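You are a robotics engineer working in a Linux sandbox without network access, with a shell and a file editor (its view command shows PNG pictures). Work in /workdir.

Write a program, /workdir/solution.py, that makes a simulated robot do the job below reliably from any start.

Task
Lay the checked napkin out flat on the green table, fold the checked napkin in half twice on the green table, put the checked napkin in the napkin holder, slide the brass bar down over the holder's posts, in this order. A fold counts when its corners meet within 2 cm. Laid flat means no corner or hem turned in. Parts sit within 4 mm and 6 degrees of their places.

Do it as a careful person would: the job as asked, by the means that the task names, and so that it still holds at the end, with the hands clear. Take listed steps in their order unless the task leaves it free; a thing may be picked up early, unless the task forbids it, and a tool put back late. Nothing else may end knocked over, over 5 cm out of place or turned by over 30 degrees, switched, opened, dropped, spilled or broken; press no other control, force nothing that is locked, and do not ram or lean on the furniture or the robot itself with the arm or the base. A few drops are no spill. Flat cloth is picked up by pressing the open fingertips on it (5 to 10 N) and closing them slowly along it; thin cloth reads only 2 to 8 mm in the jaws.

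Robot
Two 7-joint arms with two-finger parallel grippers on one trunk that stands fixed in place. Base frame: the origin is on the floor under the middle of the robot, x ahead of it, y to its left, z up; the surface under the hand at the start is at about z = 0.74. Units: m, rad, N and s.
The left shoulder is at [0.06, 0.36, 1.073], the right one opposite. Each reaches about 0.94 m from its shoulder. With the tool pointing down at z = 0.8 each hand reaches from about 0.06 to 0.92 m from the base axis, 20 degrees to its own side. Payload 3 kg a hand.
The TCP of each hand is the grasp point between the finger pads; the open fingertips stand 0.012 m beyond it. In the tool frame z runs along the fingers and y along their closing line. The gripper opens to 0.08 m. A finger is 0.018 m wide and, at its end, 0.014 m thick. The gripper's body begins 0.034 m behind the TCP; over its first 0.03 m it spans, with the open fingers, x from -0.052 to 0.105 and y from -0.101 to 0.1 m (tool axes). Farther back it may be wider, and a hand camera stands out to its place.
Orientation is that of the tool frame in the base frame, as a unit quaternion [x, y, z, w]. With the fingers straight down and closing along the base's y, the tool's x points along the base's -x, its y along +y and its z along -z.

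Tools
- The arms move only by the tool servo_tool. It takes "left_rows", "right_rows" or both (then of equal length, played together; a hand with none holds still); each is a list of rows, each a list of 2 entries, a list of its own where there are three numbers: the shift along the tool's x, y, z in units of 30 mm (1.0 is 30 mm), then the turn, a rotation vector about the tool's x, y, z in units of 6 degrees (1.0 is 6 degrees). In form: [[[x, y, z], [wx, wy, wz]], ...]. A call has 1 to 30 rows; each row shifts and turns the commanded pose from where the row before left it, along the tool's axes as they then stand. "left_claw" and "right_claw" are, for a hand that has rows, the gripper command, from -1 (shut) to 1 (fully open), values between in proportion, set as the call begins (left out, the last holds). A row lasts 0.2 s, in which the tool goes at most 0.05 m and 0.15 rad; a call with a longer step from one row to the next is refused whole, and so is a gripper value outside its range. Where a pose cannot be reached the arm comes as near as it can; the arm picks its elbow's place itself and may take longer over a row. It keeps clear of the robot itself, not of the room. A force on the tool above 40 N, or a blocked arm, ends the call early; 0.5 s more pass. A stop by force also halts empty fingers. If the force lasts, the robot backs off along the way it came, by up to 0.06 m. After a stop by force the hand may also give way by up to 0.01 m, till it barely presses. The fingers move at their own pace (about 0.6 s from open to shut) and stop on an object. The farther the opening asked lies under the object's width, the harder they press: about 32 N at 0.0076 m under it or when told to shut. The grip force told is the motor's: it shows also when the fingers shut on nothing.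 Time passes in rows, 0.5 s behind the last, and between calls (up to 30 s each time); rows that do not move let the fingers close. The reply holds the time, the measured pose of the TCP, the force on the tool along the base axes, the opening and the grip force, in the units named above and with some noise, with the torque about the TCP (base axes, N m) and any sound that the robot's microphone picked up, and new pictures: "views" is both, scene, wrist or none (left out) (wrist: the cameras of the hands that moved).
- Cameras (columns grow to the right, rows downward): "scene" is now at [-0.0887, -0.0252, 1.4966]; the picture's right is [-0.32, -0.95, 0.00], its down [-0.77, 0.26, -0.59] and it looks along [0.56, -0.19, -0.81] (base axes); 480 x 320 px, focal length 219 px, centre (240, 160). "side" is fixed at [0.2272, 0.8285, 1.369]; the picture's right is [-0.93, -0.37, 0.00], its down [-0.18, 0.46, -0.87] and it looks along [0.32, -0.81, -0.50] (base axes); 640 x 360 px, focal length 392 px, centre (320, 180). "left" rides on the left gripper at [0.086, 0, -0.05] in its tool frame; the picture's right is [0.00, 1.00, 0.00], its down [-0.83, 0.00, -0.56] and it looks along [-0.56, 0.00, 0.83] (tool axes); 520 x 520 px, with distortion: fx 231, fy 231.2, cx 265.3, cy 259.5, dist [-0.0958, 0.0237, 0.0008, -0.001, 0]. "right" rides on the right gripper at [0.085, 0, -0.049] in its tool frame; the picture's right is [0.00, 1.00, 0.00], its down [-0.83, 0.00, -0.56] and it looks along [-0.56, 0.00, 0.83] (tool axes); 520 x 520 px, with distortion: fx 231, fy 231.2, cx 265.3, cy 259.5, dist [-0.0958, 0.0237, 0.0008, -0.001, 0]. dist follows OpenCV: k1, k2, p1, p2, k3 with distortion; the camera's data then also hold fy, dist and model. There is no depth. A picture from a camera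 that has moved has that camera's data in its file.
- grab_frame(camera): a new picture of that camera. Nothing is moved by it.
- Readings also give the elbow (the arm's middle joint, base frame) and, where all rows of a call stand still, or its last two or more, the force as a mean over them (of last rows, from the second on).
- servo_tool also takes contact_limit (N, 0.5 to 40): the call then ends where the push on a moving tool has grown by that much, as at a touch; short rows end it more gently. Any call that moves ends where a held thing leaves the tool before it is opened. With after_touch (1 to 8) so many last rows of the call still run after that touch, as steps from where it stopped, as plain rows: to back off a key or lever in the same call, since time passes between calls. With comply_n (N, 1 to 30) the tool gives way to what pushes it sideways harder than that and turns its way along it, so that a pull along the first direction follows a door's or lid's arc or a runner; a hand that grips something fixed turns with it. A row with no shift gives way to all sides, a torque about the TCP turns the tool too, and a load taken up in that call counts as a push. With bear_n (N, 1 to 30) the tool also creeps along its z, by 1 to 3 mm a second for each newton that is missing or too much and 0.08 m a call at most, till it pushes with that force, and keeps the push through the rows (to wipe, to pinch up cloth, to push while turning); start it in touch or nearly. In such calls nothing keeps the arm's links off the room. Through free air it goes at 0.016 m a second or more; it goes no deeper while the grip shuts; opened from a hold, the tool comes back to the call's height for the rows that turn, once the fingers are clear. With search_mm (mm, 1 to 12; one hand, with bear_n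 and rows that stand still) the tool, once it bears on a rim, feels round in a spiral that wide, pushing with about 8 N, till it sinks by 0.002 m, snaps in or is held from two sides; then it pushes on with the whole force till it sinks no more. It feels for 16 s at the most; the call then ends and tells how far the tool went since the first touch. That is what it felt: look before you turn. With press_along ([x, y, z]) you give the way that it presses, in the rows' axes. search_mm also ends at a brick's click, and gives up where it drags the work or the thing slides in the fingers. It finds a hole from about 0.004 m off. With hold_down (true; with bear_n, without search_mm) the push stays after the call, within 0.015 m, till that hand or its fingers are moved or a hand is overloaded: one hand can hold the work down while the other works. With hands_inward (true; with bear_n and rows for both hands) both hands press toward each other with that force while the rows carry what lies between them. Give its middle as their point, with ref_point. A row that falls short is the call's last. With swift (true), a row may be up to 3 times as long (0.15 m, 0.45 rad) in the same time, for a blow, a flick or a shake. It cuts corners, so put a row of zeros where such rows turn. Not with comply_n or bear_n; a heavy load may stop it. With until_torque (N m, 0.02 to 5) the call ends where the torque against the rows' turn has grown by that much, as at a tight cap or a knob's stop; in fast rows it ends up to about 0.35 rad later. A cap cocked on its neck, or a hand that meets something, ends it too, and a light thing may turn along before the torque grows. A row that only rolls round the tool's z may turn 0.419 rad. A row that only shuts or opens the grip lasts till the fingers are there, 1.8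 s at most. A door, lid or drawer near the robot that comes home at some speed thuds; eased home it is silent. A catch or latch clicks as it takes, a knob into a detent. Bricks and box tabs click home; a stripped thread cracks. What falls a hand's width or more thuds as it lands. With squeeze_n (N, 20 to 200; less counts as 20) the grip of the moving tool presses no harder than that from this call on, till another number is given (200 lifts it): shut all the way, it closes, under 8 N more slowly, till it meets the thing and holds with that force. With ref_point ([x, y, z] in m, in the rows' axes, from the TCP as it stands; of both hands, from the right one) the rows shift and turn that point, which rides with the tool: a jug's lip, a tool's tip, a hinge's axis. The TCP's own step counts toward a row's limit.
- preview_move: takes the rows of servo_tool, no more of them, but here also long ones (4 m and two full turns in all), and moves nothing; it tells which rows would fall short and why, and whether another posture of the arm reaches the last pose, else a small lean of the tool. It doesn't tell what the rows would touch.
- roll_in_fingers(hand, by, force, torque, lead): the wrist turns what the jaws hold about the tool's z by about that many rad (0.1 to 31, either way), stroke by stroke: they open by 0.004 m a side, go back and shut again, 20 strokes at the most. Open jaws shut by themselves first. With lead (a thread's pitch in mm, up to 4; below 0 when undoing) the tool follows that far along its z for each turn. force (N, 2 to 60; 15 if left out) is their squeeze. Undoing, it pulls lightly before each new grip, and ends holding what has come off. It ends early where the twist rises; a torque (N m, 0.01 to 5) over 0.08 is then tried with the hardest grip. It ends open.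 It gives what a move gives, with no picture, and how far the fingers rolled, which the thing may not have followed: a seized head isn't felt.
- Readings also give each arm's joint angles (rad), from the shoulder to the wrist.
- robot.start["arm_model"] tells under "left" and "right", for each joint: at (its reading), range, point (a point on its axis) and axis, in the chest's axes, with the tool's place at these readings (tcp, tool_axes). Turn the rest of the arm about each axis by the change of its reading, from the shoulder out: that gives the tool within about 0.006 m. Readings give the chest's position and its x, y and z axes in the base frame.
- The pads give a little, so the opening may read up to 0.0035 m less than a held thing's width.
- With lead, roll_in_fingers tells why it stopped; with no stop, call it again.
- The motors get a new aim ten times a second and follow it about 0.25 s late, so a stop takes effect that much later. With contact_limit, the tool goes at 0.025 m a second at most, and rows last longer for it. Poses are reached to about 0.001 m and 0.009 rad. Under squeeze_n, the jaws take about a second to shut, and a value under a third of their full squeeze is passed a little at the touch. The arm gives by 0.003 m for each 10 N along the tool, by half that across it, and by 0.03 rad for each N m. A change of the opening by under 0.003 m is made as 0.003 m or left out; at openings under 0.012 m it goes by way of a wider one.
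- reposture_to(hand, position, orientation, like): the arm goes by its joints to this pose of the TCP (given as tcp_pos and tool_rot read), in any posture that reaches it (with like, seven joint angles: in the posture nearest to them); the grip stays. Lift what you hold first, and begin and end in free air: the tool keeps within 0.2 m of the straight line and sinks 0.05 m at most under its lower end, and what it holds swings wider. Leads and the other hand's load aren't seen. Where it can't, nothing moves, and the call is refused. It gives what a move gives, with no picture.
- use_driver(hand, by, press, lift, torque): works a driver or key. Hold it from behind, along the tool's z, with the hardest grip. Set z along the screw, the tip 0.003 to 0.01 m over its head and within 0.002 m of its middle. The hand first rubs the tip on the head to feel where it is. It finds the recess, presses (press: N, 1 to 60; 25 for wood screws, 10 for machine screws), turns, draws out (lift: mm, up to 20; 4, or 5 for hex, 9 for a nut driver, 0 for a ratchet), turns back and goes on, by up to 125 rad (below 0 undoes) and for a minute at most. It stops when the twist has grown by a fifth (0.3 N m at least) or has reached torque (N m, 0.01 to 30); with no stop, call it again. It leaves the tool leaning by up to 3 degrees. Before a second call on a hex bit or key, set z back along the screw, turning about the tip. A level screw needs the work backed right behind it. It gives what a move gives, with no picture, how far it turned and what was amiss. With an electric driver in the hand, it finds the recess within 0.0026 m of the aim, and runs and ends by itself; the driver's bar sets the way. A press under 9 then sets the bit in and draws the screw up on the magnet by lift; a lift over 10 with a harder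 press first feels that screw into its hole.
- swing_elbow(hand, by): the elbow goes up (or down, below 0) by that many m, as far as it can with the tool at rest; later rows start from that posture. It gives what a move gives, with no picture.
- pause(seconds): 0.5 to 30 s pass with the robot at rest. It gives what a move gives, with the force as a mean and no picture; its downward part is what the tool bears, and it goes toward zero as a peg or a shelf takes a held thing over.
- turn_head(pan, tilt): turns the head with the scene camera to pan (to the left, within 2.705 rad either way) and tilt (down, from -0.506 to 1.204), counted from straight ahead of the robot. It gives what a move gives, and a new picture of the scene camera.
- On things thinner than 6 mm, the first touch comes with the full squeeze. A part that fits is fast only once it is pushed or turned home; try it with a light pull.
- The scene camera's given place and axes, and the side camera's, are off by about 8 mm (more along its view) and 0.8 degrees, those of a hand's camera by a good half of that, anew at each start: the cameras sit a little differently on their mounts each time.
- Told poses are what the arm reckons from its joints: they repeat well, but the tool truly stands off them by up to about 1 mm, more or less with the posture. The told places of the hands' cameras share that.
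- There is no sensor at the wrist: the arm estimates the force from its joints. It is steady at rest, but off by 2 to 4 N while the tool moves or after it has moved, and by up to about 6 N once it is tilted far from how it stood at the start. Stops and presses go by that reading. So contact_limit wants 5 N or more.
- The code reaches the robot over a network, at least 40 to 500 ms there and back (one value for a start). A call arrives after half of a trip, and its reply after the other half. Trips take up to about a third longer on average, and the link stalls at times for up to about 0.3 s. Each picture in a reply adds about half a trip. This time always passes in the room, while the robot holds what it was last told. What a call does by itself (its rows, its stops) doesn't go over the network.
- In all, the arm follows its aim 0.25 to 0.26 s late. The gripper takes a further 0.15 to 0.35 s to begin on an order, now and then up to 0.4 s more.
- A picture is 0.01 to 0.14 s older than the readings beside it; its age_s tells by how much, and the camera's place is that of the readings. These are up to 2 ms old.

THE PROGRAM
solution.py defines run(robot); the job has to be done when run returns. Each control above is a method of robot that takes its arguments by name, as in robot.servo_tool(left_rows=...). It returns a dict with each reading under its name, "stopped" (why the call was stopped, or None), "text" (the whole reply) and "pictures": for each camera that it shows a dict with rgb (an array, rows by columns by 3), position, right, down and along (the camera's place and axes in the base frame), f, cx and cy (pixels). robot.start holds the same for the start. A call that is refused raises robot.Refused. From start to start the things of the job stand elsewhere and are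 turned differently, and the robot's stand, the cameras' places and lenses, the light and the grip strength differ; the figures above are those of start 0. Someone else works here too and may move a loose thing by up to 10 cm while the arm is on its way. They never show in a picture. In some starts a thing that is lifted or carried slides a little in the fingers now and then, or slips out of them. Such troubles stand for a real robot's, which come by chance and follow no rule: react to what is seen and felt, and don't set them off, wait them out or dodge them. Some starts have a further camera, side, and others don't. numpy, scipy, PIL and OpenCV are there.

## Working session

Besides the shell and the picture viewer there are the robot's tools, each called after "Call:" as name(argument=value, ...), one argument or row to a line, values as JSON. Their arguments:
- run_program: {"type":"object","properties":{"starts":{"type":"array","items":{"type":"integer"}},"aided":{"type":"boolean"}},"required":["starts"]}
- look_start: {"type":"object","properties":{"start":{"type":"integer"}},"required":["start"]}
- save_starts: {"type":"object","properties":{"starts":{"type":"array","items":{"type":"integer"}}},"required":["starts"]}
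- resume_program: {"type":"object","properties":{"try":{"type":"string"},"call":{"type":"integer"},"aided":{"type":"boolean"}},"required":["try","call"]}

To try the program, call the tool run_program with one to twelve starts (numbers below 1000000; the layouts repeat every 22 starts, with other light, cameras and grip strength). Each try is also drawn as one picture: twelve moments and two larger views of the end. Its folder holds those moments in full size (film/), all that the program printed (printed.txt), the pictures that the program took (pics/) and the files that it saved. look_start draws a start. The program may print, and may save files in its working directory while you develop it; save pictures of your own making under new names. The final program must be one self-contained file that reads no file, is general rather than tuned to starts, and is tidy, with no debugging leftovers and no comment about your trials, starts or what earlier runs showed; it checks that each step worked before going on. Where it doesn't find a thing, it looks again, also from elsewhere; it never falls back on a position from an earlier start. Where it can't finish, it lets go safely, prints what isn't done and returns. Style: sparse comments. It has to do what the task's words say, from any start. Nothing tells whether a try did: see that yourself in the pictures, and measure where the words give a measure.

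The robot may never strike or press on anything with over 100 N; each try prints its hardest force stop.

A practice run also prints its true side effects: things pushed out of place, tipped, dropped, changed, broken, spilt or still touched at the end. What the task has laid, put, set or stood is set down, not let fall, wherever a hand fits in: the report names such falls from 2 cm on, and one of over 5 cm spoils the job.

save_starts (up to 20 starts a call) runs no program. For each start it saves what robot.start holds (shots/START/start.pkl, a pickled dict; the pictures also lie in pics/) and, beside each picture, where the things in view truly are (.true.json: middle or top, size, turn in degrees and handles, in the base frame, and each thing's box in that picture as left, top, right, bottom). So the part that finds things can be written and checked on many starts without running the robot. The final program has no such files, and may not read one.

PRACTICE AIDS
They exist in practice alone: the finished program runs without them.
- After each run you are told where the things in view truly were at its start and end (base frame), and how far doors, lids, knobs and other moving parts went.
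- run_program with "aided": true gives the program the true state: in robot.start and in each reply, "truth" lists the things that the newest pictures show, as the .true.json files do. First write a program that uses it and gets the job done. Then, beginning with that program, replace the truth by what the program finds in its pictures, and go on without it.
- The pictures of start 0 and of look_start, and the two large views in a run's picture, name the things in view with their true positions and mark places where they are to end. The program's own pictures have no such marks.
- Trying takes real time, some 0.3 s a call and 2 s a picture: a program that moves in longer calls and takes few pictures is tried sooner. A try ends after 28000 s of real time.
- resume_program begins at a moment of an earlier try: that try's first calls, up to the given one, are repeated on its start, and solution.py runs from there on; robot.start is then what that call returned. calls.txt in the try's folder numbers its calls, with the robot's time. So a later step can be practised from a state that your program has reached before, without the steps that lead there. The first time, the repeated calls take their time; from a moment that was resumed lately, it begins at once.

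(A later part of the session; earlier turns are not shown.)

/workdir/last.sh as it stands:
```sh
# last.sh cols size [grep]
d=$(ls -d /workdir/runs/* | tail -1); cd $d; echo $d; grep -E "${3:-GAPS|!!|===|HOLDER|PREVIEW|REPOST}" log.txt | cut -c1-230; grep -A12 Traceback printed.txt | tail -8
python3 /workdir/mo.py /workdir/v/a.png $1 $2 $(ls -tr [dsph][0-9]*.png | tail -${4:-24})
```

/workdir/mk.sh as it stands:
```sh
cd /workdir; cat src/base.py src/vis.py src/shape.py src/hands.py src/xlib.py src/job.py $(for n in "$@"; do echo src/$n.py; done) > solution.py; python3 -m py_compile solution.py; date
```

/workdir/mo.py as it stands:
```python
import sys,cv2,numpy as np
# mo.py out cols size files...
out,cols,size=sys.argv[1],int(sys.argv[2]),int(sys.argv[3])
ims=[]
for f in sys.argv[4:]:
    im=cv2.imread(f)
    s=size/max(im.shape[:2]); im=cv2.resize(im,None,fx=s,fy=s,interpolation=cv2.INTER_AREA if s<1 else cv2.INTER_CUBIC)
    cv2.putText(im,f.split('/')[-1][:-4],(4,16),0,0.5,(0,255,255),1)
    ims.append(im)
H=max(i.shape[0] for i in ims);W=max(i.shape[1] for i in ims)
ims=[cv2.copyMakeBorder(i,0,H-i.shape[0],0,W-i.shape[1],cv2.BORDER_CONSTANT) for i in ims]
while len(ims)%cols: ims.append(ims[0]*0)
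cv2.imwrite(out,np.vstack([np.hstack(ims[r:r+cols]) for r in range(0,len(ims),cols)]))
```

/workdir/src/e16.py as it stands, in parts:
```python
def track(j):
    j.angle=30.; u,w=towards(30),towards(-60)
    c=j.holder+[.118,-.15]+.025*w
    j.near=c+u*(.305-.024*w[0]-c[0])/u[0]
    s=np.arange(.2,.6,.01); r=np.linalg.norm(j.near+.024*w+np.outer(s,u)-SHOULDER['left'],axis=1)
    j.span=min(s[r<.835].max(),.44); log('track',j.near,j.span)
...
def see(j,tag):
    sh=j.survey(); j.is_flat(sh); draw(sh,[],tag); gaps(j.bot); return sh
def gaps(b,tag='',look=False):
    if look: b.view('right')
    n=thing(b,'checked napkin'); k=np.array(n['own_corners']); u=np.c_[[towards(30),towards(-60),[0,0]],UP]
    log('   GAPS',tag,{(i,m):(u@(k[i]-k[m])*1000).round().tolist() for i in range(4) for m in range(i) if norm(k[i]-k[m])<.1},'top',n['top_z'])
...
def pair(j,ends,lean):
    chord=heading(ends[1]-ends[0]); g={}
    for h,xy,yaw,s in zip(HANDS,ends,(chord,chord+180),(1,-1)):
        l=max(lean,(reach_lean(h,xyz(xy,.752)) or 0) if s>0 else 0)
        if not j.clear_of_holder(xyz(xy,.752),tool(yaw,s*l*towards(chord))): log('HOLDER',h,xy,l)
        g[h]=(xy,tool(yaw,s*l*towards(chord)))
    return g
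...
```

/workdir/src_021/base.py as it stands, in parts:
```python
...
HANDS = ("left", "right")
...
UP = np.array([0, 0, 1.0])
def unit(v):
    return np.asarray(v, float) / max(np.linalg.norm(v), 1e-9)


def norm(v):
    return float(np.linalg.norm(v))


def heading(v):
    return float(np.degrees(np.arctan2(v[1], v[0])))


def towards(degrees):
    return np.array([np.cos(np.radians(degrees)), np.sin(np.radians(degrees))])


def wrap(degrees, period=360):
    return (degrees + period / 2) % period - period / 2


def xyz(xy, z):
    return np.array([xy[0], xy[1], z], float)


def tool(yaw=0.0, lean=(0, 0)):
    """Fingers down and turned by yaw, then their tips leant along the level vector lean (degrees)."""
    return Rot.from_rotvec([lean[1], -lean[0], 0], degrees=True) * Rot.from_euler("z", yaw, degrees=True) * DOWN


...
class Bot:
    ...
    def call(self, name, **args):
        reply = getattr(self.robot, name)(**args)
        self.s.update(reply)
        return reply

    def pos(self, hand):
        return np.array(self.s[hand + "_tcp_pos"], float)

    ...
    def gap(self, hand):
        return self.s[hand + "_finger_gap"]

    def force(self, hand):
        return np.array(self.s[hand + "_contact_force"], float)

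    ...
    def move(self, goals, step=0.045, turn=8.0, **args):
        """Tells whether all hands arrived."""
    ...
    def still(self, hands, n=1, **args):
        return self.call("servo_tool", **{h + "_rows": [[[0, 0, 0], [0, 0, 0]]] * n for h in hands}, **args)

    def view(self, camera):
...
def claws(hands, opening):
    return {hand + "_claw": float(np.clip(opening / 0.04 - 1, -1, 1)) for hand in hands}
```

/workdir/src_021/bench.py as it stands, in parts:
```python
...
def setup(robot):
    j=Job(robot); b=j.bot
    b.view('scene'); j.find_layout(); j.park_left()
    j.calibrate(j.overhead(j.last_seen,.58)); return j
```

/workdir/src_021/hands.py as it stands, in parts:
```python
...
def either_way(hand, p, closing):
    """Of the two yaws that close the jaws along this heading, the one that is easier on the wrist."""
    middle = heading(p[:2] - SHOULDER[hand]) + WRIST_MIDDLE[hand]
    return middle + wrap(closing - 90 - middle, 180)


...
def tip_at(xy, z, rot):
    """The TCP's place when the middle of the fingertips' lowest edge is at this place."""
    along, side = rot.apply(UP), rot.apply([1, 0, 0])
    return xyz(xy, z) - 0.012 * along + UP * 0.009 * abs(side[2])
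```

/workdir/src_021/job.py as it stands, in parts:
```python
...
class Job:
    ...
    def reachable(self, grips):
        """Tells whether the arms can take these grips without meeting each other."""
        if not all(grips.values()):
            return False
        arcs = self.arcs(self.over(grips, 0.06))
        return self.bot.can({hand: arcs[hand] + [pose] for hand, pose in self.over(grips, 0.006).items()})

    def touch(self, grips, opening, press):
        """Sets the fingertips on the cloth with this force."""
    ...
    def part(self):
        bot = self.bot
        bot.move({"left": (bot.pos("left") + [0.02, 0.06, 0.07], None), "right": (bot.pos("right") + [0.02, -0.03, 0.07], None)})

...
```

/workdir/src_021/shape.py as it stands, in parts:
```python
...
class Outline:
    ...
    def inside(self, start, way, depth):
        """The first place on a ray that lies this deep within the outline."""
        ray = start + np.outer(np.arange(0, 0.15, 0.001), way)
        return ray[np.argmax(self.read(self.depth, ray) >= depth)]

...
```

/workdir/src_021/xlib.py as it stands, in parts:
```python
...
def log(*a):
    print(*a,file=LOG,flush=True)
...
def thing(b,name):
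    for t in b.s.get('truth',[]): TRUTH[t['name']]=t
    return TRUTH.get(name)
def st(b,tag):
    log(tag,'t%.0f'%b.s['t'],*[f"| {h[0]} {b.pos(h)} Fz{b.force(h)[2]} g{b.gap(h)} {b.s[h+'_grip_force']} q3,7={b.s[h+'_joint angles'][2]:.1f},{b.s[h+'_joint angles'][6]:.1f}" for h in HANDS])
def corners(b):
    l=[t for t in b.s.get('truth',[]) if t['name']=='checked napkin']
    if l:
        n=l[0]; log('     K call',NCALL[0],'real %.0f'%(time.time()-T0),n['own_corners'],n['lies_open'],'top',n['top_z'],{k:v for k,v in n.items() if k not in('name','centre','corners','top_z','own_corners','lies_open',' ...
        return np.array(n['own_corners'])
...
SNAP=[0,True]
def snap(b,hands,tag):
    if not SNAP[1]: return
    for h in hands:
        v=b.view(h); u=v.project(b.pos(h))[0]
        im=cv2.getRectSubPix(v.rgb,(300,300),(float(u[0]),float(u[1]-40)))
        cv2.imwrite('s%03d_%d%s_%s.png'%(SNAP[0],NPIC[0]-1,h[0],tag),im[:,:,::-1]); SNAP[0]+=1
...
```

View /workdir/v/a.png

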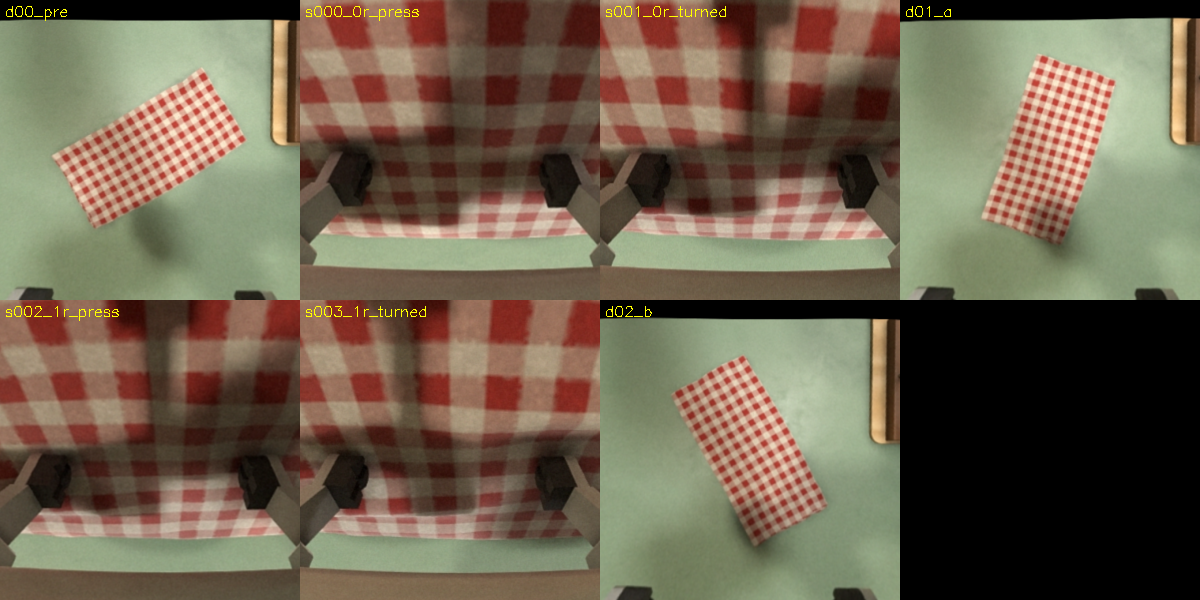

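```bash
cd /workdir && cat > src/e18.py <<'E'
def bear(j,press):
    b=j.bot
    for _ in range(8):
        lack={h:f-b.force(h)[2] for h,f in press.items()}
        if all(abs(f)<1+.15*press[h] for h,f in lack.items()): break
        b.move({h:(b.pos(h)-np.clip(.00022*f,-.003,.003)*UP,None) for h,f in lack.items()},step=.001)
def slow_pinch(j,grips,opening,press,anchor=None):
    b=j.bot
    if not j.touch(grips,opening,min(press.values())): return False
    bear(j,press); st(b,'bear'); snap(b,grips,'bear')
    for o in list(np.arange(opening-.01,.011,-.01))+[0]:
        if anchor is None: b.still(grips,1,**claws(grips,o))
        else: b.move({h:[(b.pos(h)+xyz(s*anchor,0),None) for s in (.0015,.003,.005,.005)] for h in grips},**claws(grips,o))
        st(b,' o%.3f'%o)
        if o: bear(j,press)
    st(b,'shut'); gaps(b,'shut',1); snap(b,grips,'shut')
    b.move({h:(b.pos(h)+.03*UP,None) for h in grips},step=.01,**claws(grips,0)); st(b,'shut lift')
    return True
def shove(j,sh,goal,axis):
    b=j.bot; H=['right']
    box=sh.box(); al=max(box[1]-box[0],box[2]-box[1],key=norm); xy=box.mean(0)
    by=wrap(axis-heading(al)-30,180)+30; by*=1.06
    yaw=either_way('right',xy,heading(al)+by/2)-by/2
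    j.touch({'right':(xy,tool(yaw))},.08,10); st(b,'press')
    b.move({'right':(xyz(goal,b.pos('right')[2]),tool(yaw+by))},step=.008,turn=4,bear_n=10); st(b,'turned')
    b.move({'right':(b.pos('right')+.05*UP,None)},step=.025); j.last_seen=goal
def lay_fold(j,left,off):
    b=j.bot; u,w,across=towards(j.angle),towards(j.angle-90),j.angle-90
    top=j.near+off*w+.42*u
    chord=heading(b.pos('right')-b.pos('left'))
    def way(stations):
        tips=[b.pos(h)+b.rot(h).apply(.012*UP) for h in HANDS]; d=(tips[1]-tips[0])[:2]; ways={h:[] for h in HANDS}
        for xy,z,c in stations:
            for h,p in zip(HANDS,(xy,xy+norm(d)*towards(c))):
                rot=Rot.from_euler('z',c-heading(d),degrees=True)*b.rot(h); ways[h].append((tip_at(p,.74+z,rot),rot))
        return ways
    j.way=way
    log('ok',b.move(way([(left,.19,chord),(top,.19,across)]),step=.03)); st(b,'hang'); b.call('pause',seconds=1); gaps(b,'hang',1); snap(b,HANDS,'hang')
    log('ok',b.move(way([(top-s*u,z,across) for s,z in ((.03,.155),(.09,.11),(.17,.06),(.22,.035),(.25,.022),(.27,.014))]),step=.02)); gaps(b,'laid',1); snap(b,HANDS,'down')
    b.still(HANDS,3,**claws(HANDS,.04))
    b.move({h:(b.pos(h)+.05*UP,None) for h in HANDS},step=.02); j.part()
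    j.last_seen=top-.2*u+.07*w
def fold2(j,sh):
    c=j.corners(sh); l,r=(c[0]+c[3])/2,(c[1]+c[2])/2; along=unit(r-l)
    ends=[sh.inside(l-.03*along,along,0)+.022*along,sh.inside(r+.03*along,-along,0)-.012*along]
    g=pair(j,ends,17); log('=== FOLD2',j.reachable(g),ends,norm(ends[1]-ends[0]))
    slow_pinch(j,g,.07,dict(left=18,right=12)); lay_fold(j,ends[0],.045)
def place_strip(j,sh):
    y=j.holder[1]-.27; p=np.array([.06+np.sqrt(.8**2-(y-.36)**2),y])
    shove(j,sh,p+.06*towards(-60),30)
E
cat > src/e17.py <<'E'
def see2(j,tag):
    sh=see(j,tag); box=sh.box(); al=max(box[1]-box[0],box[2]-box[1],key=norm); log('=== axis',wrap(heading(al),180),box.mean(0),norm(al)); return sh
def run(robot):
    j=setup(robot); b=j.bot; track(j); SNAP[1]=False
    sh=see2(j,'pre'); SNAP[1]=True
    place_strip(j,sh); sh=see2(j,'a')
    fold2(j,sh); sh=see2(j,'b')
E
sh mk.sh bench e16 e18 e17
```

```text
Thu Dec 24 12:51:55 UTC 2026
```

Call:
resume_program(
  try="029_start2",
  call=268,
  aided=true,
)

```text
start 2: the program ran to its end; ended at 639 s after 53 calls; force stops 0; side effects: none; picture: runs/034_start2/film.png
truly, at the start (base frame, m): checked napkin middle [0.547, -0.731, 0.76], its own corners [[0.65, -0.701, 0.741], [0.567, -0.777, 0.741], [0.573, -0.781, 0.778], [0.492, -0.62, 0.741]], 26% lying open; green table top [0.596, -0.3, 0.74], turned -90.0 degrees; napkin holder top [0.442, -0.02, 0.756], turned -90.0 degrees; brass bar middle [0.277, -0.02, 0.757], turned -90.0 degrees; napkin holder middle [0.442, -0.02, 0.784], turned -90.0 degrees; slim maple board middle [0.405, -0.02, 0.745], turned -90.0 degrees
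truly, at the end (base frame, m): checked napkin middle [0.52, -0.344, 0.745], its own corners [[0.519, -0.242, 0.743], [0.562, -0.247, 0.741], [0.564, -0.236, 0.741], [0.547, -0.239, 0.754]], 27% lying open; green table top [0.596, -0.3, 0.74], turned -90.0 degrees; napkin holder top [0.442, -0.02, 0.756], turned -90.0 degrees; brass bar middle [0.277, -0.02, 0.757], turned -90.0 degrees; napkin holder middle [0.442, -0.02, 0.784], turned -90.0 degrees; slim maple board middle [0.405, -0.02, 0.745], turned -90.0 degrees
```

```bash
cd /workdir && sh last.sh 5 280 'GAPS|!!|===|shut| o0|bear|HOLD|PREV|^ok' 10 | sed 's/q3,7=[-0-9.,]*//g'
```

```text
/workdir/runs/034_start2
   GAPS  {(1, 0): [-2.0, 8.0, 0.0], (3, 2): [2.0, -7.0, 11.0]} top 0.757
=== axis -59.591190195971585 [ 0.57  -0.399] 0.3386030822909025
   GAPS  {(1, 0): [8.0, -1.0, 0.0], (3, 2): [-7.0, -3.0, 11.0]} top 0.754
=== axis 30.288705923560343 [ 0.558 -0.34 ] 0.33802632097404833
=== FOLD2 True [array([ 0.528, -0.287]), array([ 0.593, -0.4  ])] 0.13032910519581314
bear t590 | l [ 0.527 -0.284  0.757] Fz15.4 g0.0696 0.0  | r [ 0.595 -0.403  0.756] Fz10.3 g0.0696 0.1 
 o0.060 t593 | l [ 0.528 -0.284  0.757] Fz15.0 g0.0602 1.5  | r [ 0.595 -0.403  0.756] Fz9.8 g0.0602 1.4 
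 o0.050 t598 | l [ 0.527 -0.285  0.757] Fz14.4 g0.0493 0.0  | r [ 0.595 -0.403  0.756] Fz9.8 g0.0504 1.4 
 o0.040 t600 | l [ 0.527 -0.285  0.757] Fz15.0 g0.0395 2.1  | r [ 0.596 -0.403  0.756] Fz9.8 g0.0392 1.2 
 o0.030 t601 | l [ 0.527 -0.285  0.757] Fz14.9 g0.0301 2.2  | r [ 0.596 -0.403  0.756] Fz10.3 g0.0294 1.4 
 o0.020 t603 | l [ 0.527 -0.286  0.757] Fz14.7 g0.0182 1.6  | r [ 0.597 -0.403  0.756] Fz10.0 g0.0196 1.4 
 o0.000 t608 | l [ 0.528 -0.285  0.757] Fz15.4 g0.0049 9.9  | r [ 0.596 -0.402  0.756] Fz9.2 g0.0035 43.0 
shut t608 | l [ 0.528 -0.285  0.757] Fz15.4 g0.0049 9.9  | r [ 0.596 -0.402  0.756] Fz9.2 g0.0035 43.0 
   GAPS shut {(1, 0): [-5.0, 6.0, 0.0], (3, 2): [-13.0, -2.0, 12.0]} top 0.767
shut lift t612 | l [ 0.527 -0.284  0.777] Fz2.6 g0.0028 43.4  | r [ 0.594 -0.402  0.781] Fz1.1 g0.0035 43.3 
ok True
   GAPS hang {(1, 0): [-12.0, 22.0, -20.0], (2, 0): [13.0, 12.0, -20.0], (2, 1): [24.0, -10.0, 0.0], (3, 0): [29.0, 9.0, 0.0], (3, 1): [41.0, -13.0, 20.0], (3, 2): [17.0, -3.0, 20.0]} top 0.953
ok True
   GAPS laid {(1, 0): [35.0, 26.0, -2.0], (2, 0): [41.0, 18.0, -2.0], (2, 1): [6.0, -8.0, 0.0], (3, 0): [26.0, 11.0, 11.0], (3, 1): [-9.0, -14.0, 13.0], (3, 2): [-15.0, -6.0, 13.0]} top 0.779
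   GAPS  {(1, 0): [35.0, 26.0, -2.0], (2, 0): [42.0, 17.0, -2.0], (2, 1): [7.0, -9.0, 0.0], (3, 0): [26.0, 11.0, 11.0], (3, 1): [-9.0, -14.0, 13.0], (3, 2): [-16.0, -6.0, 13.0]} top 0.764
=== axis 29.77036138445959 [ 0.522 -0.34 ] 0.18245630118802364
```

View /workdir/v/a.png

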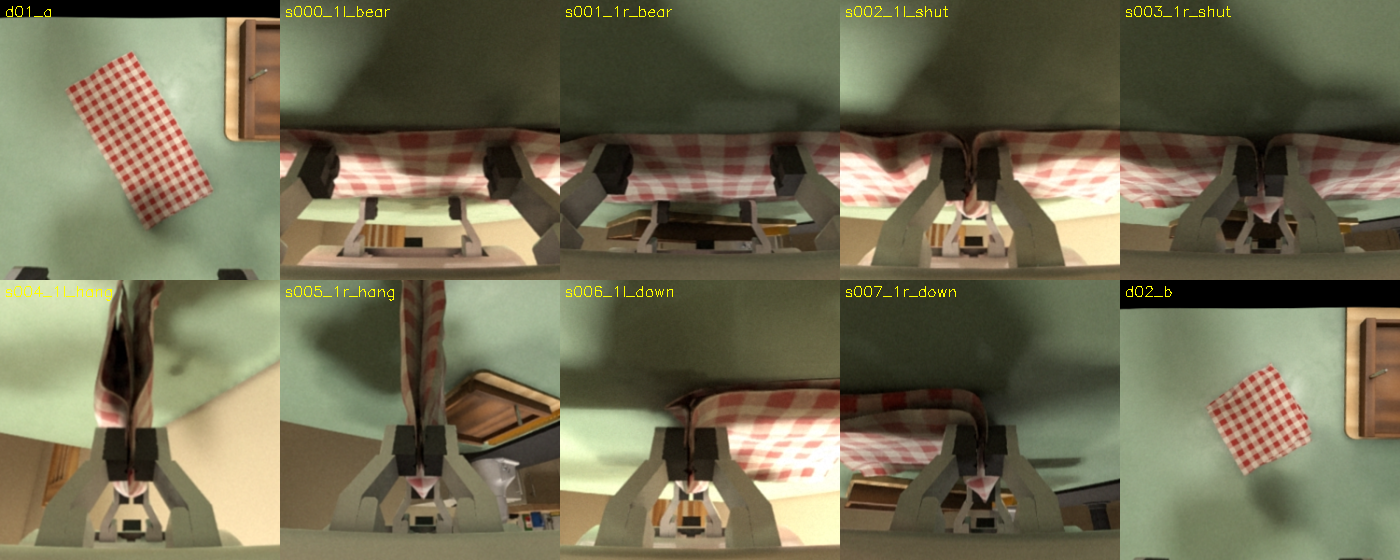

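```bash
cd /workdir/runs/034_start2 && python3 - <<'E'
import cv2,numpy as np
ims=[cv2.resize(cv2.imread(f)[60:230,80:220],None,fx=3,fy=3,interpolation=cv2.INTER_CUBIC) for f in('s002_1l_shut.png','s004_1l_hang.png','s006_1l_down.png')]
cv2.imwrite('/workdir/v/a.png',np.hstack(ims))
E
```

```text
(no output)
```

View /workdir/v/a.png

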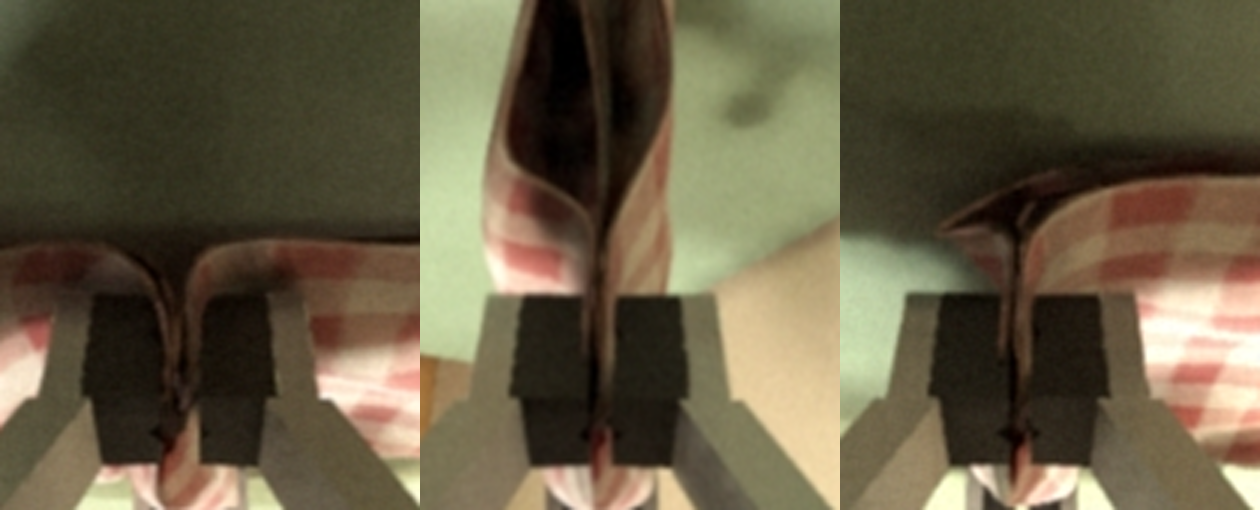

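```bash
cd /workdir && grep -n "K call" runs/034_start2/log.txt | cut -c1-40; sed -n '280,290p' runs/034_start2/calls.txt; cat >> src/e18.py <<'E'
def slip(b,tag):
    b.view('right'); k=np.array(thing(b,'checked napkin')['own_corners']); u=np.c_[[towards(30),towards(-60),[0,0]],UP]
    log('   SLIP',tag,*[(u@(k[i]-k[m])*1000).round() for i,m in((0,1),(3,2),(1,2))],*['| F%.0f g%.4f %.0f'%(b.force(h)[2],b.gap(h),b.s[h+'_grip_force']) for h in HANDS])
def fold2(j,sh,inl=.022,inr=.012,opening=.07,press=dict(left=18,right=12),order=(HANDS,),taut=0,step=.01):
    b=j.bot; SNAP[1]=False
    c=j.corners(sh); l,r=(c[0]+c[3])/2,(c[1]+c[2])/2; along=unit(r-l)
    ends=[sh.inside(l-.03*along,along,0)+inl*along,sh.inside(r+.03*along,-along,0)-inr*along]
    g=pair(j,ends,17); log('=== FOLD2',j.reachable(g),ends,norm(ends[1]-ends[0]))
    j.touch(g,opening,3)
    for hs in order:
        p={h:press[h] for h in hs}; bear(j,p); slip(b,'bear')
        for o in list(np.arange(opening-step,.009,-step))+[0]:
            b.still(hs,1,**claws(hs,o)); slip(b,'o%.3f'%o)
            if o: bear(j,p)
        b.still(hs,3,**claws(hs,0)); slip(b,'again')
        bear(j,{h:3 for h in hs}); b.still(hs,3,**claws(hs,0)); slip(b,'eased')
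    b.move({h:(b.pos(h)+.03*UP,None) for h in HANDS},step=.01); slip(b,'lift')
    if taut: b.move({'right':(b.pos('right')+xyz(taut*along,0),None)}); slip(b,'taut')
    SNAP[1]=True; lay_fold(j,ends[0],.045)
E
sed -i "s/gaps(b,'hang',1); snap(b,HANDS,'hang')$/slip(b,'hang'); snap(b,HANDS,'hang')/; s/gaps(b,'laid',1); snap/slip(b,'laid'); snap/" src/e18.py
cat > src/e17.py <<'E'
def run(robot):
    j=setup(robot); b=j.bot; track(j); SNAP[1]=False
    sh=see(j,'pre')
    fold2(j,sh,inl=.014,inr=.014,press=dict(left=22,right=12),order=(['right'],['left'])); sh=see(j,'b')
E
sh mk.sh bench e16 e18 e17
```

```text
3:     K call 7 real 12 [[0.55, -0.214, 
10:     K call 16 real 55 [[0.376, -0.36
30:     K call 52 real 262 [[0.519, -0.2
280 566.5 s servo_tool
281 567.9 s servo_tool
282 572.5 s servo_tool
283 574.5 s reposture_to
284 574.8 s grab_frame
285 575.4 s preview_move
286 580.6 s servo_tool
287 582.3 s servo_tool
288 583.7 s servo_tool
289 585.1 s servo_tool
290 586.2 s servo_tool
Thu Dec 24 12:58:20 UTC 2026
```

Call:
resume_program(
  try="034_start2",
  call=284,
  aided=true,
)

```text
start 2: the program ran to its end; ended at 704 s after 93 calls; force stops 1, the hardest at 40 N; side effects: none; picture: runs/035_start2/film.png
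truly, at the start (base frame, m): checked napkin middle [0.547, -0.731, 0.76], its own corners [[0.65, -0.701, 0.741], [0.567, -0.777, 0.741], [0.573, -0.781, 0.778], [0.492, -0.62, 0.741]], 26% lying open; green table top [0.596, -0.3, 0.74], turned -90.0 degrees; napkin holder top [0.442, -0.02, 0.756], turned -90.0 degrees; brass bar middle [0.277, -0.02, 0.757], turned -90.0 degrees; napkin holder middle [0.442, -0.02, 0.784], turned -90.0 degrees; slim maple board middle [0.405, -0.02, 0.745], turned -90.0 degrees
truly, at the end (base frame, m): checked napkin middle [0.53, -0.346, 0.746], its own corners [[0.536, -0.267, 0.741], [0.554, -0.254, 0.74], [0.581, -0.23, 0.741], [0.556, -0.231, 0.752]], 28% lying open; green table top [0.596, -0.3, 0.74], turned -90.0 degrees; napkin holder top [0.442, -0.02, 0.756], turned -90.0 degrees; brass bar middle [0.277, -0.02, 0.757], turned -90.0 degrees; napkin holder middle [0.442, -0.02, 0.784], turned -90.0 degrees; slim maple board middle [0.405, -0.02, 0.745], turned -90.0 degrees
```

```bash
cd /workdir && sh last.sh 5 260 'GAPS|!!|===|SLIP|HOLD|PREV' 5
```

```text
/workdir/runs/035_start2
   GAPS  {(1, 0): [8.0, -1.0, 0.0], (3, 2): [-7.0, -3.0, 11.0]} top 0.754
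=== FOLD2 True [array([ 0.524, -0.279]), array([ 0.592, -0.399])] 0.1377113380731719
   SLIP bear [-9.  2.  0.] [-7. -3. 11.] [-327.   -0.    0.] | F3 g0.0696 0 | F11 g0.0696 0
   SLIP o0.060 [-10.   3.   0.] [-7. -2. 11.] [-327.    2.    0.] | F3 g0.0696 0 | F10 g0.0602 1
   SLIP o0.050 [-10.   3.   0.] [-7. -3. 11.] [-327.    2.    0.] | F3 g0.0696 0 | F11 g0.0504 1
   SLIP o0.040 [-8.  4.  0.] [-7. -3. 11.] [-326.    2.    0.] | F3 g0.0696 0 | F11 g0.0381 2
   SLIP o0.030 [-8.  4.  0.] [-6. -1. 11.] [-325.    3.    0.] | F3 g0.0696 0 | F10 g0.0287 2
   SLIP o0.020 [-7.  5.  1.] [-6.  0. 11.] [-324.    5.    0.] | F3 g0.0696 0 | F11 g0.0192 2
   SLIP o0.010 [-6.  5.  0.] [-6.  0. 11.] [-321.    5.    0.] | F2 g0.0696 0 | F10 g0.0101 0
   SLIP o0.000 [-7.  5.  0.] [-6.  0. 11.] [-318.    5.    0.] | F3 g0.0696 0 | F10 g0.0035 15
   SLIP again [-7.  5.  0.] [-6.  0. 11.] [-318.    5.    0.] | F2 g0.0696 0 | F10 g0.0035 15
   SLIP eased [-7.  5.  0.] [-6.  0. 11.] [-318.    5.    0.] | F2 g0.0696 0 | F4 g0.0032 14
   SLIP bear [-7.  5.  0.] [-6.  0. 11.] [-318.    5.    0.] | F18 g0.0696 0 | F4 g0.0032 14
   !! 45 servo_tool 642.4 stopped in row 1 (left hand): the force on the tool passed its limit at 40 N (the readings are from after the stop); the commanded pose is now the measured one
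   SLIP o0.060 [-5.  2.  0.] [-6.  1. 11.] [-315.    6.    0.] | F5 g0.0598 0 | F2 g0.0032 14
   SLIP o0.050 [-3.  1.  0.] [-8. -0. 11.] [-312.    8.    0.] | F19 g0.0500 2 | F1 g0.0032 14
   SLIP o0.040 [-3. -1.  0.] [-10.  -1.  11.] [-305.    6.    0.] | F19 g0.0381 2 | F1 g0.0032 14
   SLIP o0.030 [-2. -0.  0.] [-11.  -3.  11.] [-299.    4.    0.] | F18 g0.0287 2 | F1 g0.0032 14
   SLIP o0.020 [-2. -0.  0.] [-13.  -3.  11.] [-293.    1.    0.] | F18 g0.0189 1 | F1 g0.0032 14
   SLIP o0.010 [-3. -1.  0.] [-17.  -5.  11.] [-289.   -2.    0.] | F18 g0.0129 16 | F1 g0.0032 14
   SLIP o0.000 [-3. -1.  0.] [-18.  -6.  11.] [-289.   -2.    0.] | F18 g0.0101 43 | F1 g0.0032 14
   SLIP again [-2. -1.  0.] [-18.  -6.  11.] [-289.   -2.    0.] | F18 g0.0101 43 | F1 g0.0032 13
   SLIP eased [-3. -1.  0.] [-18.  -6.  11.] [-288.   -3.    0.] | F6 g0.0080 34 | F1 g0.0032 13
   SLIP lift [ 0. -2.  0.] [-20.  -6.  12.] [-273.   -4.    0.] | F3 g0.0032 13 | F-0 g0.0032 14
   SLIP hang [  7. -12.  15.] [ 16. -16.  32.] [-29.   3.  35.] | F2 g0.0032 12 | F1 g0.0032 14
   SLIP laid [-21.   3.   1.] [-23. -13.  12.] [-35.   7.  -1.] | F5 g0.0038 16 | F2 g0.0032 14
   GAPS  {(1, 0): [22.0, -2.0, -1.0], (2, 0): [57.0, -10.0, 0.0], (2, 1): [35.0, -7.0, 1.0], (3, 0): [35.0, -21.0, 11.0], (3, 1): [13.0, -19.0, 12.0], (3, 2): [-22.0, -12.0, 11.0]} top 0.767
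```

View /workdir/v/a.png

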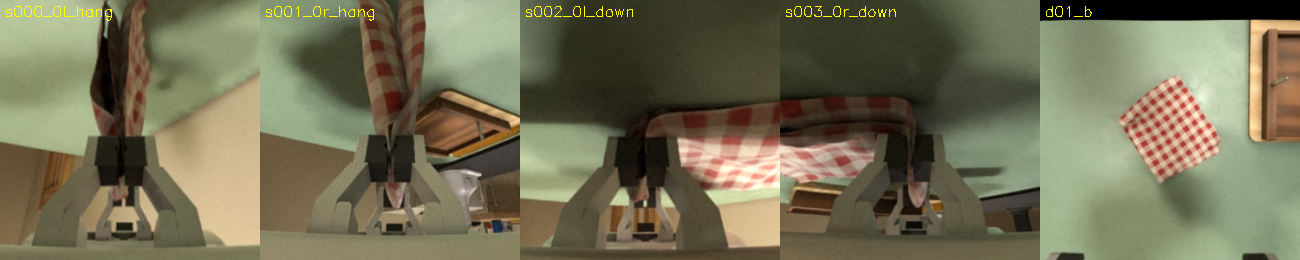

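```bash
cd /workdir && cat > src/e17.py <<'E'
def run(robot):
    j=setup(robot); b=j.bot; track(j); SNAP[1]=False
    sh=see(j,'pre')
    fold2(j,sh,inl=.018,inr=.014,opening=.045,press=dict(left=16,right=12),step=.007); sh=see(j,'b')
E
sh mk.sh bench e16 e18 e17
```

```text
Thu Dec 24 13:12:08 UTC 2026
```

Call:
resume_program(
  try="034_start2",
  call=284,
  aided=true,
)

```text
start 2: the program ran to its end; ended at 665 s after 59 calls; force stops 0; side effects: none; picture: runs/036_start2/film.png
truly, at the start (base frame, m): checked napkin middle [0.547, -0.731, 0.76], its own corners [[0.65, -0.701, 0.741], [0.567, -0.777, 0.741], [0.573, -0.781, 0.778], [0.492, -0.62, 0.741]], 26% lying open; green table top [0.596, -0.3, 0.74], turned -90.0 degrees; napkin holder top [0.442, -0.02, 0.756], turned -90.0 degrees; brass bar middle [0.277, -0.02, 0.757], turned -90.0 degrees; napkin holder middle [0.442, -0.02, 0.784], turned -90.0 degrees; slim maple board middle [0.405, -0.02, 0.745], turned -90.0 degrees
truly, at the end (base frame, m): checked napkin middle [0.549, -0.347, 0.745], its own corners [[0.553, -0.234, 0.744], [0.634, -0.277, 0.741], [0.621, -0.267, 0.749], [0.566, -0.238, 0.752]], 29% lying open; green table top [0.596, -0.3, 0.74], turned -90.0 degrees; napkin holder top [0.442, -0.02, 0.756], turned -90.0 degrees; brass bar middle [0.277, -0.02, 0.757], turned -90.0 degrees; napkin holder middle [0.442, -0.02, 0.784], turned -90.0 degrees; slim maple board middle [0.405, -0.02, 0.745], turned -90.0 degrees
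```

```bash
cd /workdir && sh last.sh 5 260 'GAPS|!!|===|SLIP|HOLD|PREV' 5
```

```text
/workdir/runs/036_start2
   GAPS  {(1, 0): [8.0, -1.0, 0.0], (3, 2): [-7.0, -3.0, 11.0]} top 0.754
=== FOLD2 True [array([ 0.525, -0.283]), array([ 0.592, -0.397])] 0.13220877507323422
   SLIP bear [-8.  1.  0.] [-7. -3. 11.] [-327.   -0.    0.] | F14 g0.0448 0 | F10 g0.0448 0
   SLIP o0.038 [-9.  2.  0.] [-8. -2. 11.] [-323.    4.    0.] | F14 g0.0381 2 | F12 g0.0378 0
   SLIP o0.031 [-8.  1.  0.] [-8. -4. 11.] [-317.    4.    0.] | F14 g0.0311 0 | F12 g0.0311 0
   SLIP o0.024 [-6.  0.  0.] [-10.  -3.  11.] [-314.    4.    0.] | F13 g0.0241 0 | F12 g0.0241 0
   SLIP o0.017 [-3. -3.  0.] [-13.  -5.  11.] [-313.    5.    0.] | F14 g0.0171 0 | F12 g0.0171 0
   SLIP o0.010 [ 2. -6.  0.] [-16.  -8.  11.] [-313.    5.    0.] | F14 g0.0101 0 | F12 g0.0101 0
   SLIP o0.000 [ 4. -6.  0.] [-17.  -8.  12.] [-314.    8.    0.] | F14 g0.0024 10 | F12 g0.0038 15
   SLIP again [ 4. -6.  0.] [-17.  -8.  12.] [-314.    8.    0.] | F14 g0.0024 10 | F12 g0.0038 16
   SLIP eased [ 5. -9.  0.] [-16.  -8.  11.] [-314.    7.    0.] | F3 g0.0021 9 | F4 g0.0035 14
   SLIP lift [ 9. -9.  0.] [-17. -10.  12.] [-305.    2.    0.] | F4 g0.0021 10 | F1 g0.0035 15
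   SLIP hang [ 18. -68.  35.] [ 22. -60.  41.] [-11.  10.   0.] | F3 g0.0021 9 | F1 g0.0035 14
   SLIP laid [-49. -78.   4.] [-31. -51.   3.] [ 7. 14. -8.] | F4 g0.0021 9 | F2 g0.0038 15
   GAPS  {(1, 0): [49.0, 78.0, -3.0], (2, 0): [42.0, 63.0, 5.0], (2, 1): [-6.0, -15.0, 8.0], (3, 0): [9.0, 10.0, 8.0], (3, 1): [-39.0, -68.0, 11.0], (3, 2): [-33.0, -53.0, 3.0]} top 0.77
```

View /workdir/v/a.png

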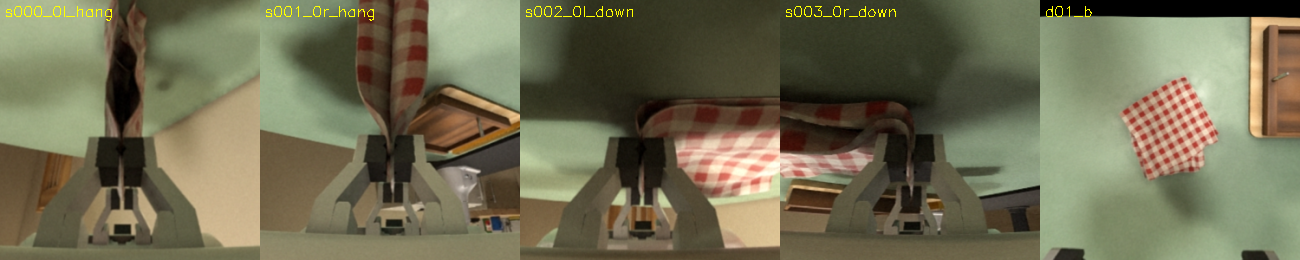

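```bash
cd /workdir && cat >> src/e18.py <<'E'
def fold2(j,sh,inl=.022,inr=.012,opening=.08,press=dict(left=14,right=10),until=.04,rise=.004,step=.01,lay=True):
    b=j.bot; SNAP[1]=False
    c=j.corners(sh); l,r=(c[0]+c[3])/2,(c[1]+c[2])/2; along=unit(r-l)
    ends=[sh.inside(l-.03*along,along,0)+inl*along,sh.inside(r+.03*along,-along,0)-inr*along]
    g=pair(j,ends,17); log('=== FOLD2',j.reachable(g),ends,norm(ends[1]-ends[0]))
    j.touch(g,opening,5); bear(j,press); slip(b,'bear')
    for o in np.arange(opening-step,until-.001,-step):
        b.still(HANDS,1,**claws(HANDS,o)); slip(b,'o%.3f'%o)
    SNAP[1]=True; snap(b,['left'],'gathered')
    b.move({h:(b.pos(h)+(rise+.0003*press[h])*UP,None) for h in HANDS},step=.003); slip(b,'eased'); snap(b,['left'],'eased')
    for o in (.02,.01,0):
        b.still(HANDS,1,**claws(HANDS,o)); slip(b,'o%.3f'%o)
    snap(b,['left'],'shut')
    b.move({h:(b.pos(h)+.03*UP,None) for h in HANDS},step=.01); slip(b,'lift')
    lay_fold(j,ends[0],.045)
E
cat > src/e17.py <<'E'
def run(robot):
    j=setup(robot); b=j.bot; track(j); SNAP[1]=False
    sh=see(j,'pre')
    fold2(j,sh,inl=.02,inr=.014); sh=see(j,'b')
E
sh mk.sh bench e16 e18 e17
```

```text
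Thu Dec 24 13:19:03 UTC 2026
```

Call:
resume_program(
  try="034_start2",
  call=284,
  aided=true,
)

```text
start 2: the program ran to its end; ended at 656 s after 51 calls; force stops 0; side effects: none; picture: runs/037_start2/film.png
truly, at the start (base frame, m): checked napkin middle [0.547, -0.731, 0.76], its own corners [[0.65, -0.701, 0.741], [0.567, -0.777, 0.741], [0.573, -0.781, 0.778], [0.492, -0.62, 0.741]], 26% lying open; green table top [0.596, -0.3, 0.74], turned -90.0 degrees; napkin holder top [0.442, -0.02, 0.756], turned -90.0 degrees; brass bar middle [0.277, -0.02, 0.757], turned -90.0 degrees; napkin holder middle [0.442, -0.02, 0.784], turned -90.0 degrees; slim maple board middle [0.405, -0.02, 0.745], turned -90.0 degrees
truly, at the end (base frame, m): checked napkin middle [0.527, -0.342, 0.745], its own corners [[0.546, -0.248, 0.744], [0.572, -0.255, 0.741], [0.552, -0.227, 0.741], [0.531, -0.229, 0.752]], 28% lying open; green table top [0.596, -0.3, 0.74], turned -90.0 degrees; napkin holder top [0.442, -0.02, 0.756], turned -90.0 degrees; brass bar middle [0.277, -0.02, 0.757], turned -90.0 degrees; napkin holder middle [0.442, -0.02, 0.784], turned -90.0 degrees; slim maple board middle [0.405, -0.02, 0.745], turned -90.0 degrees
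```

```bash
cd /workdir && sh last.sh 4 300 'GAPS|!!|===|SLIP|HOLD|PREV' 8
```

```text
/workdir/runs/037_start2
   GAPS  {(1, 0): [8.0, -1.0, 0.0], (3, 2): [-7.0, -3.0, 11.0]} top 0.754
=== FOLD2 True [array([ 0.527, -0.285]), array([ 0.592, -0.397])] 0.13032304754874213
   SLIP bear [-8.  2.  0.] [-7. -3. 11.] [-327.   -0.    0.] | F12 g0.0798 0 | F10 g0.0798 0
   SLIP o0.070 [-9.  2.  0.] [-9. -3. 11.] [-321.    3.    0.] | F12 g0.0700 1 | F10 g0.0700 1
   SLIP o0.060 [-8.  2.  0.] [-8. -2. 11.] [-310.    3.    0.] | F12 g0.0602 1 | F10 g0.0605 2
   SLIP o0.050 [-9.  2.  0.] [-8. -2. 11.] [-298.    4.    0.] | F13 g0.0479 0 | F10 g0.0479 1
   SLIP o0.040 [-9.  2.  0.] [-8. -1. 11.] [-288.    5.    0.] | F12 g0.0381 1 | F9 g0.0399 2
   SLIP eased [-9.  2.  0.] [-8. -1. 11.] [-288.    5.    0.] | F3 g0.0381 0 | F-1 g0.0395 0
   SLIP o0.020 [-7.  2.  0.] [-8. -2. 11.] [-289.    9.    0.] | F2 g0.0203 0 | F-1 g0.0196 0
   !! 29 servo_tool 619.8 stopped in row 1 (left hand): the held thing left the tool; the commanded pose is now the measured one
   SLIP o0.010 [-0. -4.  0.] [-13.  -2.  12.] [-287.   12.    0.] | F3 g0.0095 1 | F-1 g0.0095 1
   SLIP o0.000 [ 6. -9.  0.] [-16.  -2.  12.] [-286.   15.    0.] | F4 g0.0032 18 | F-1 g0.0032 20
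   SLIP lift [ 7. -9.  1.] [-19.  -4.  12.] [-269.   18.    0.] | F2 g0.0032 18 | F-1 g0.0032 19
   SLIP hang [  8. -18.  13.] [19. -4. 25.] [-19.  40.  -3.] | F2 g0.0032 18 | F2 g0.0032 20
   SLIP laid [-19. -19.   3.] [-20.  -8.  11.] [ 3. 34.  0.] | F2 g0.0032 19 | F1 g0.0024 43
   GAPS  {(1, 0): [19.0, 19.0, -3.0], (2, 0): [16.0, -15.0, -3.0], (2, 1): [-3.0, -34.0, 0.0], (3, 0): [-3.0, -24.0, 8.0], (3, 1): [-23.0, -43.0, 11.0], (3, 2): [-19.0, -9.0, 11.0]} top 0.76
```

View /workdir/v/a.png

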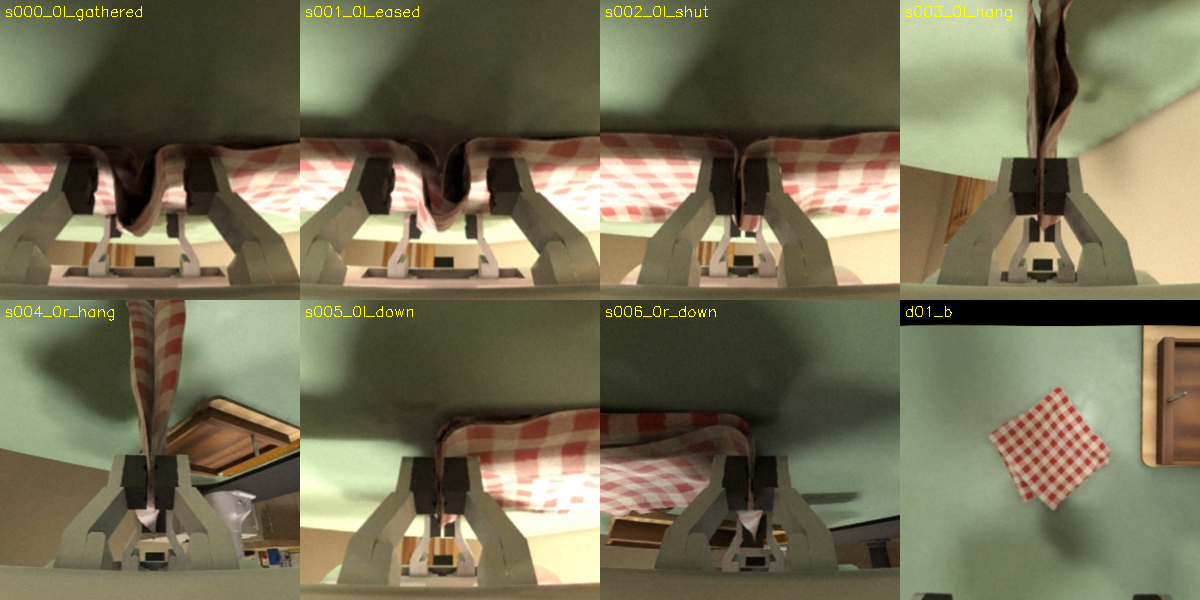

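```bash
cd /workdir && cat >> src/e18.py <<'E'
def fold2(j,sh,inl=.022,inr=.012,press=dict(left=14,right=10),plan=()):
    b=j.bot; SNAP[1]=False
    c=j.corners(sh); l,r=(c[0]+c[3])/2,(c[1]+c[2])/2; along=unit(r-l)
    ends=[sh.inside(l-.03*along,along,0)+inl*along,sh.inside(r+.03*along,-along,0)-inr*along]
    g=pair(j,ends,17); log('=== FOLD2',j.reachable(g),ends,norm(ends[1]-ends[0]))
    j.touch(g,.08,5); bear(j,press); slip(b,'bear'); SNAP[1]=True
    for o in plan:
        if o=='s': snap(b,['left'],'%.3f'%b.gap('left')); continue
        if o=='b': bear(j,press); continue
        if isinstance(o,tuple): b.move({h:(b.pos(h)+o[0]*UP,None) for h in HANDS},step=.003); slip(b,'rise'); continue
        b.still(HANDS,1,**claws(HANDS,o))
        if o<.045: slip(b,'o%.3f'%o)
    b.move({h:(b.pos(h)+.03*UP,None) for h in HANDS},step=.01); slip(b,'lift'); snap(b,['left'],'lift')
    lay_fold(j,ends[0],.045)
E
cat > src/e17.py <<'E'
def run(robot):
    j=setup(robot); b=j.bot; track(j); SNAP[1]=False
    sh=see(j,'pre')
    fold2(j,sh,inl=.02,inr=.014,press=dict(left=20,right=12),plan=(.065,.05,.04,.03,'s',.024,.018,'s',.013,'s',0,'s')); sh=see(j,'b')
E
sh mk.sh bench e16 e18 e17
```

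```text
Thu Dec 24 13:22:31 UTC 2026
```

Call:
resume_program(
  try="034_start2",
  call=284,
  aided=true,
)

```text
start 2: the program ran to its end; ended at 655 s after 54 calls; force stops 0; side effects: none; picture: runs/038_start2/film.png
truly, at the start (base frame, m): checked napkin middle [0.547, -0.731, 0.76], its own corners [[0.65, -0.701, 0.741], [0.567, -0.777, 0.741], [0.573, -0.781, 0.778], [0.492, -0.62, 0.741]], 26% lying open; green table top [0.596, -0.3, 0.74], turned -90.0 degrees; napkin holder top [0.442, -0.02, 0.756], turned -90.0 degrees; brass bar middle [0.277, -0.02, 0.757], turned -90.0 degrees; napkin holder middle [0.442, -0.02, 0.784], turned -90.0 degrees; slim maple board middle [0.405, -0.02, 0.745], turned -90.0 degrees
truly, at the end (base frame, m): checked napkin middle [0.522, -0.347, 0.744], its own corners [[0.542, -0.246, 0.741], [0.551, -0.247, 0.741], [0.572, -0.242, 0.741], [0.555, -0.245, 0.755]], 27% lying open; green table top [0.596, -0.3, 0.74], turned -90.0 degrees; napkin holder top [0.442, -0.02, 0.756], turned -90.0 degrees; brass bar middle [0.277, -0.02, 0.757], turned -90.0 degrees; napkin holder middle [0.442, -0.02, 0.784], turned -90.0 degrees; slim maple board middle [0.405, -0.02, 0.745], turned -90.0 degrees
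```

```bash
cd /workdir && sh last.sh 5 300 'GAPS|!!|===|SLIP|HOLD|PREV' 10
```

```text
/workdir/runs/038_start2
   GAPS  {(1, 0): [8.0, -1.0, 0.0], (3, 2): [-7.0, -3.0, 11.0]} top 0.754
=== FOLD2 True [array([ 0.527, -0.285]), array([ 0.593, -0.398])] 0.13130915870794388
   SLIP bear [-8.  2.  0.] [-7. -3. 11.] [-327.   -0.    0.] | F16 g0.0798 0 | F13 g0.0798 0
   SLIP o0.040 [-10.   3.   0.] [-7. -2. 11.] [-289.    1.    0.] | F16 g0.0392 2 | F11 g0.0388 2
   SLIP o0.030 [-7.  2.  0.] [-9. -2. 11.] [-283.    0.    0.] | F16 g0.0297 2 | F11 g0.0294 2
   SLIP o0.024 [-4.  0.  0.] [-12.  -2.  11.] [-282.    1.    0.] | F16 g0.0248 0 | F12 g0.0227 2
   SLIP o0.018 [-2. -1.  1.] [-11.  -2.  11.] [-277.    2.    0.] | F16 g0.0168 2 | F11 g0.0171 2
   SLIP o0.013 [-1. -2.  1.] [-12.  -1.  11.] [-275.    2.    0.] | F16 g0.0126 2 | F12 g0.0123 2
   SLIP o0.000 [-2. -1.  0.] [-15.  -3.  11.] [-271.   -1.    0.] | F16 g0.0038 9 | F11 g0.0035 43
   SLIP lift [-2. -1.  0.] [-15.  -3.  11.] [-266.   -7.    0.] | F3 g0.0035 7 | F0 g0.0035 43
   SLIP hang [-1. -3.  1.] [14. -4. 21.] [-21.  -8.  16.] | F2 g0.0035 7 | F1 g0.0035 43
   SLIP laid [-7. -5.  0.] [-16.  -6.  14.] [-21.  -6.   0.] | F4 g0.0035 7 | F2 g0.0035 42
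   GAPS  {(1, 0): [7.0, 5.0, 0.0], (2, 0): [28.0, 12.0, 0.0], (2, 1): [21.0, 6.0, 0.0], (3, 0): [12.0, 6.0, 14.0], (3, 1): [4.0, 0.0, 14.0], (3, 2): [-16.0, -6.0, 14.0]} top 0.763
```

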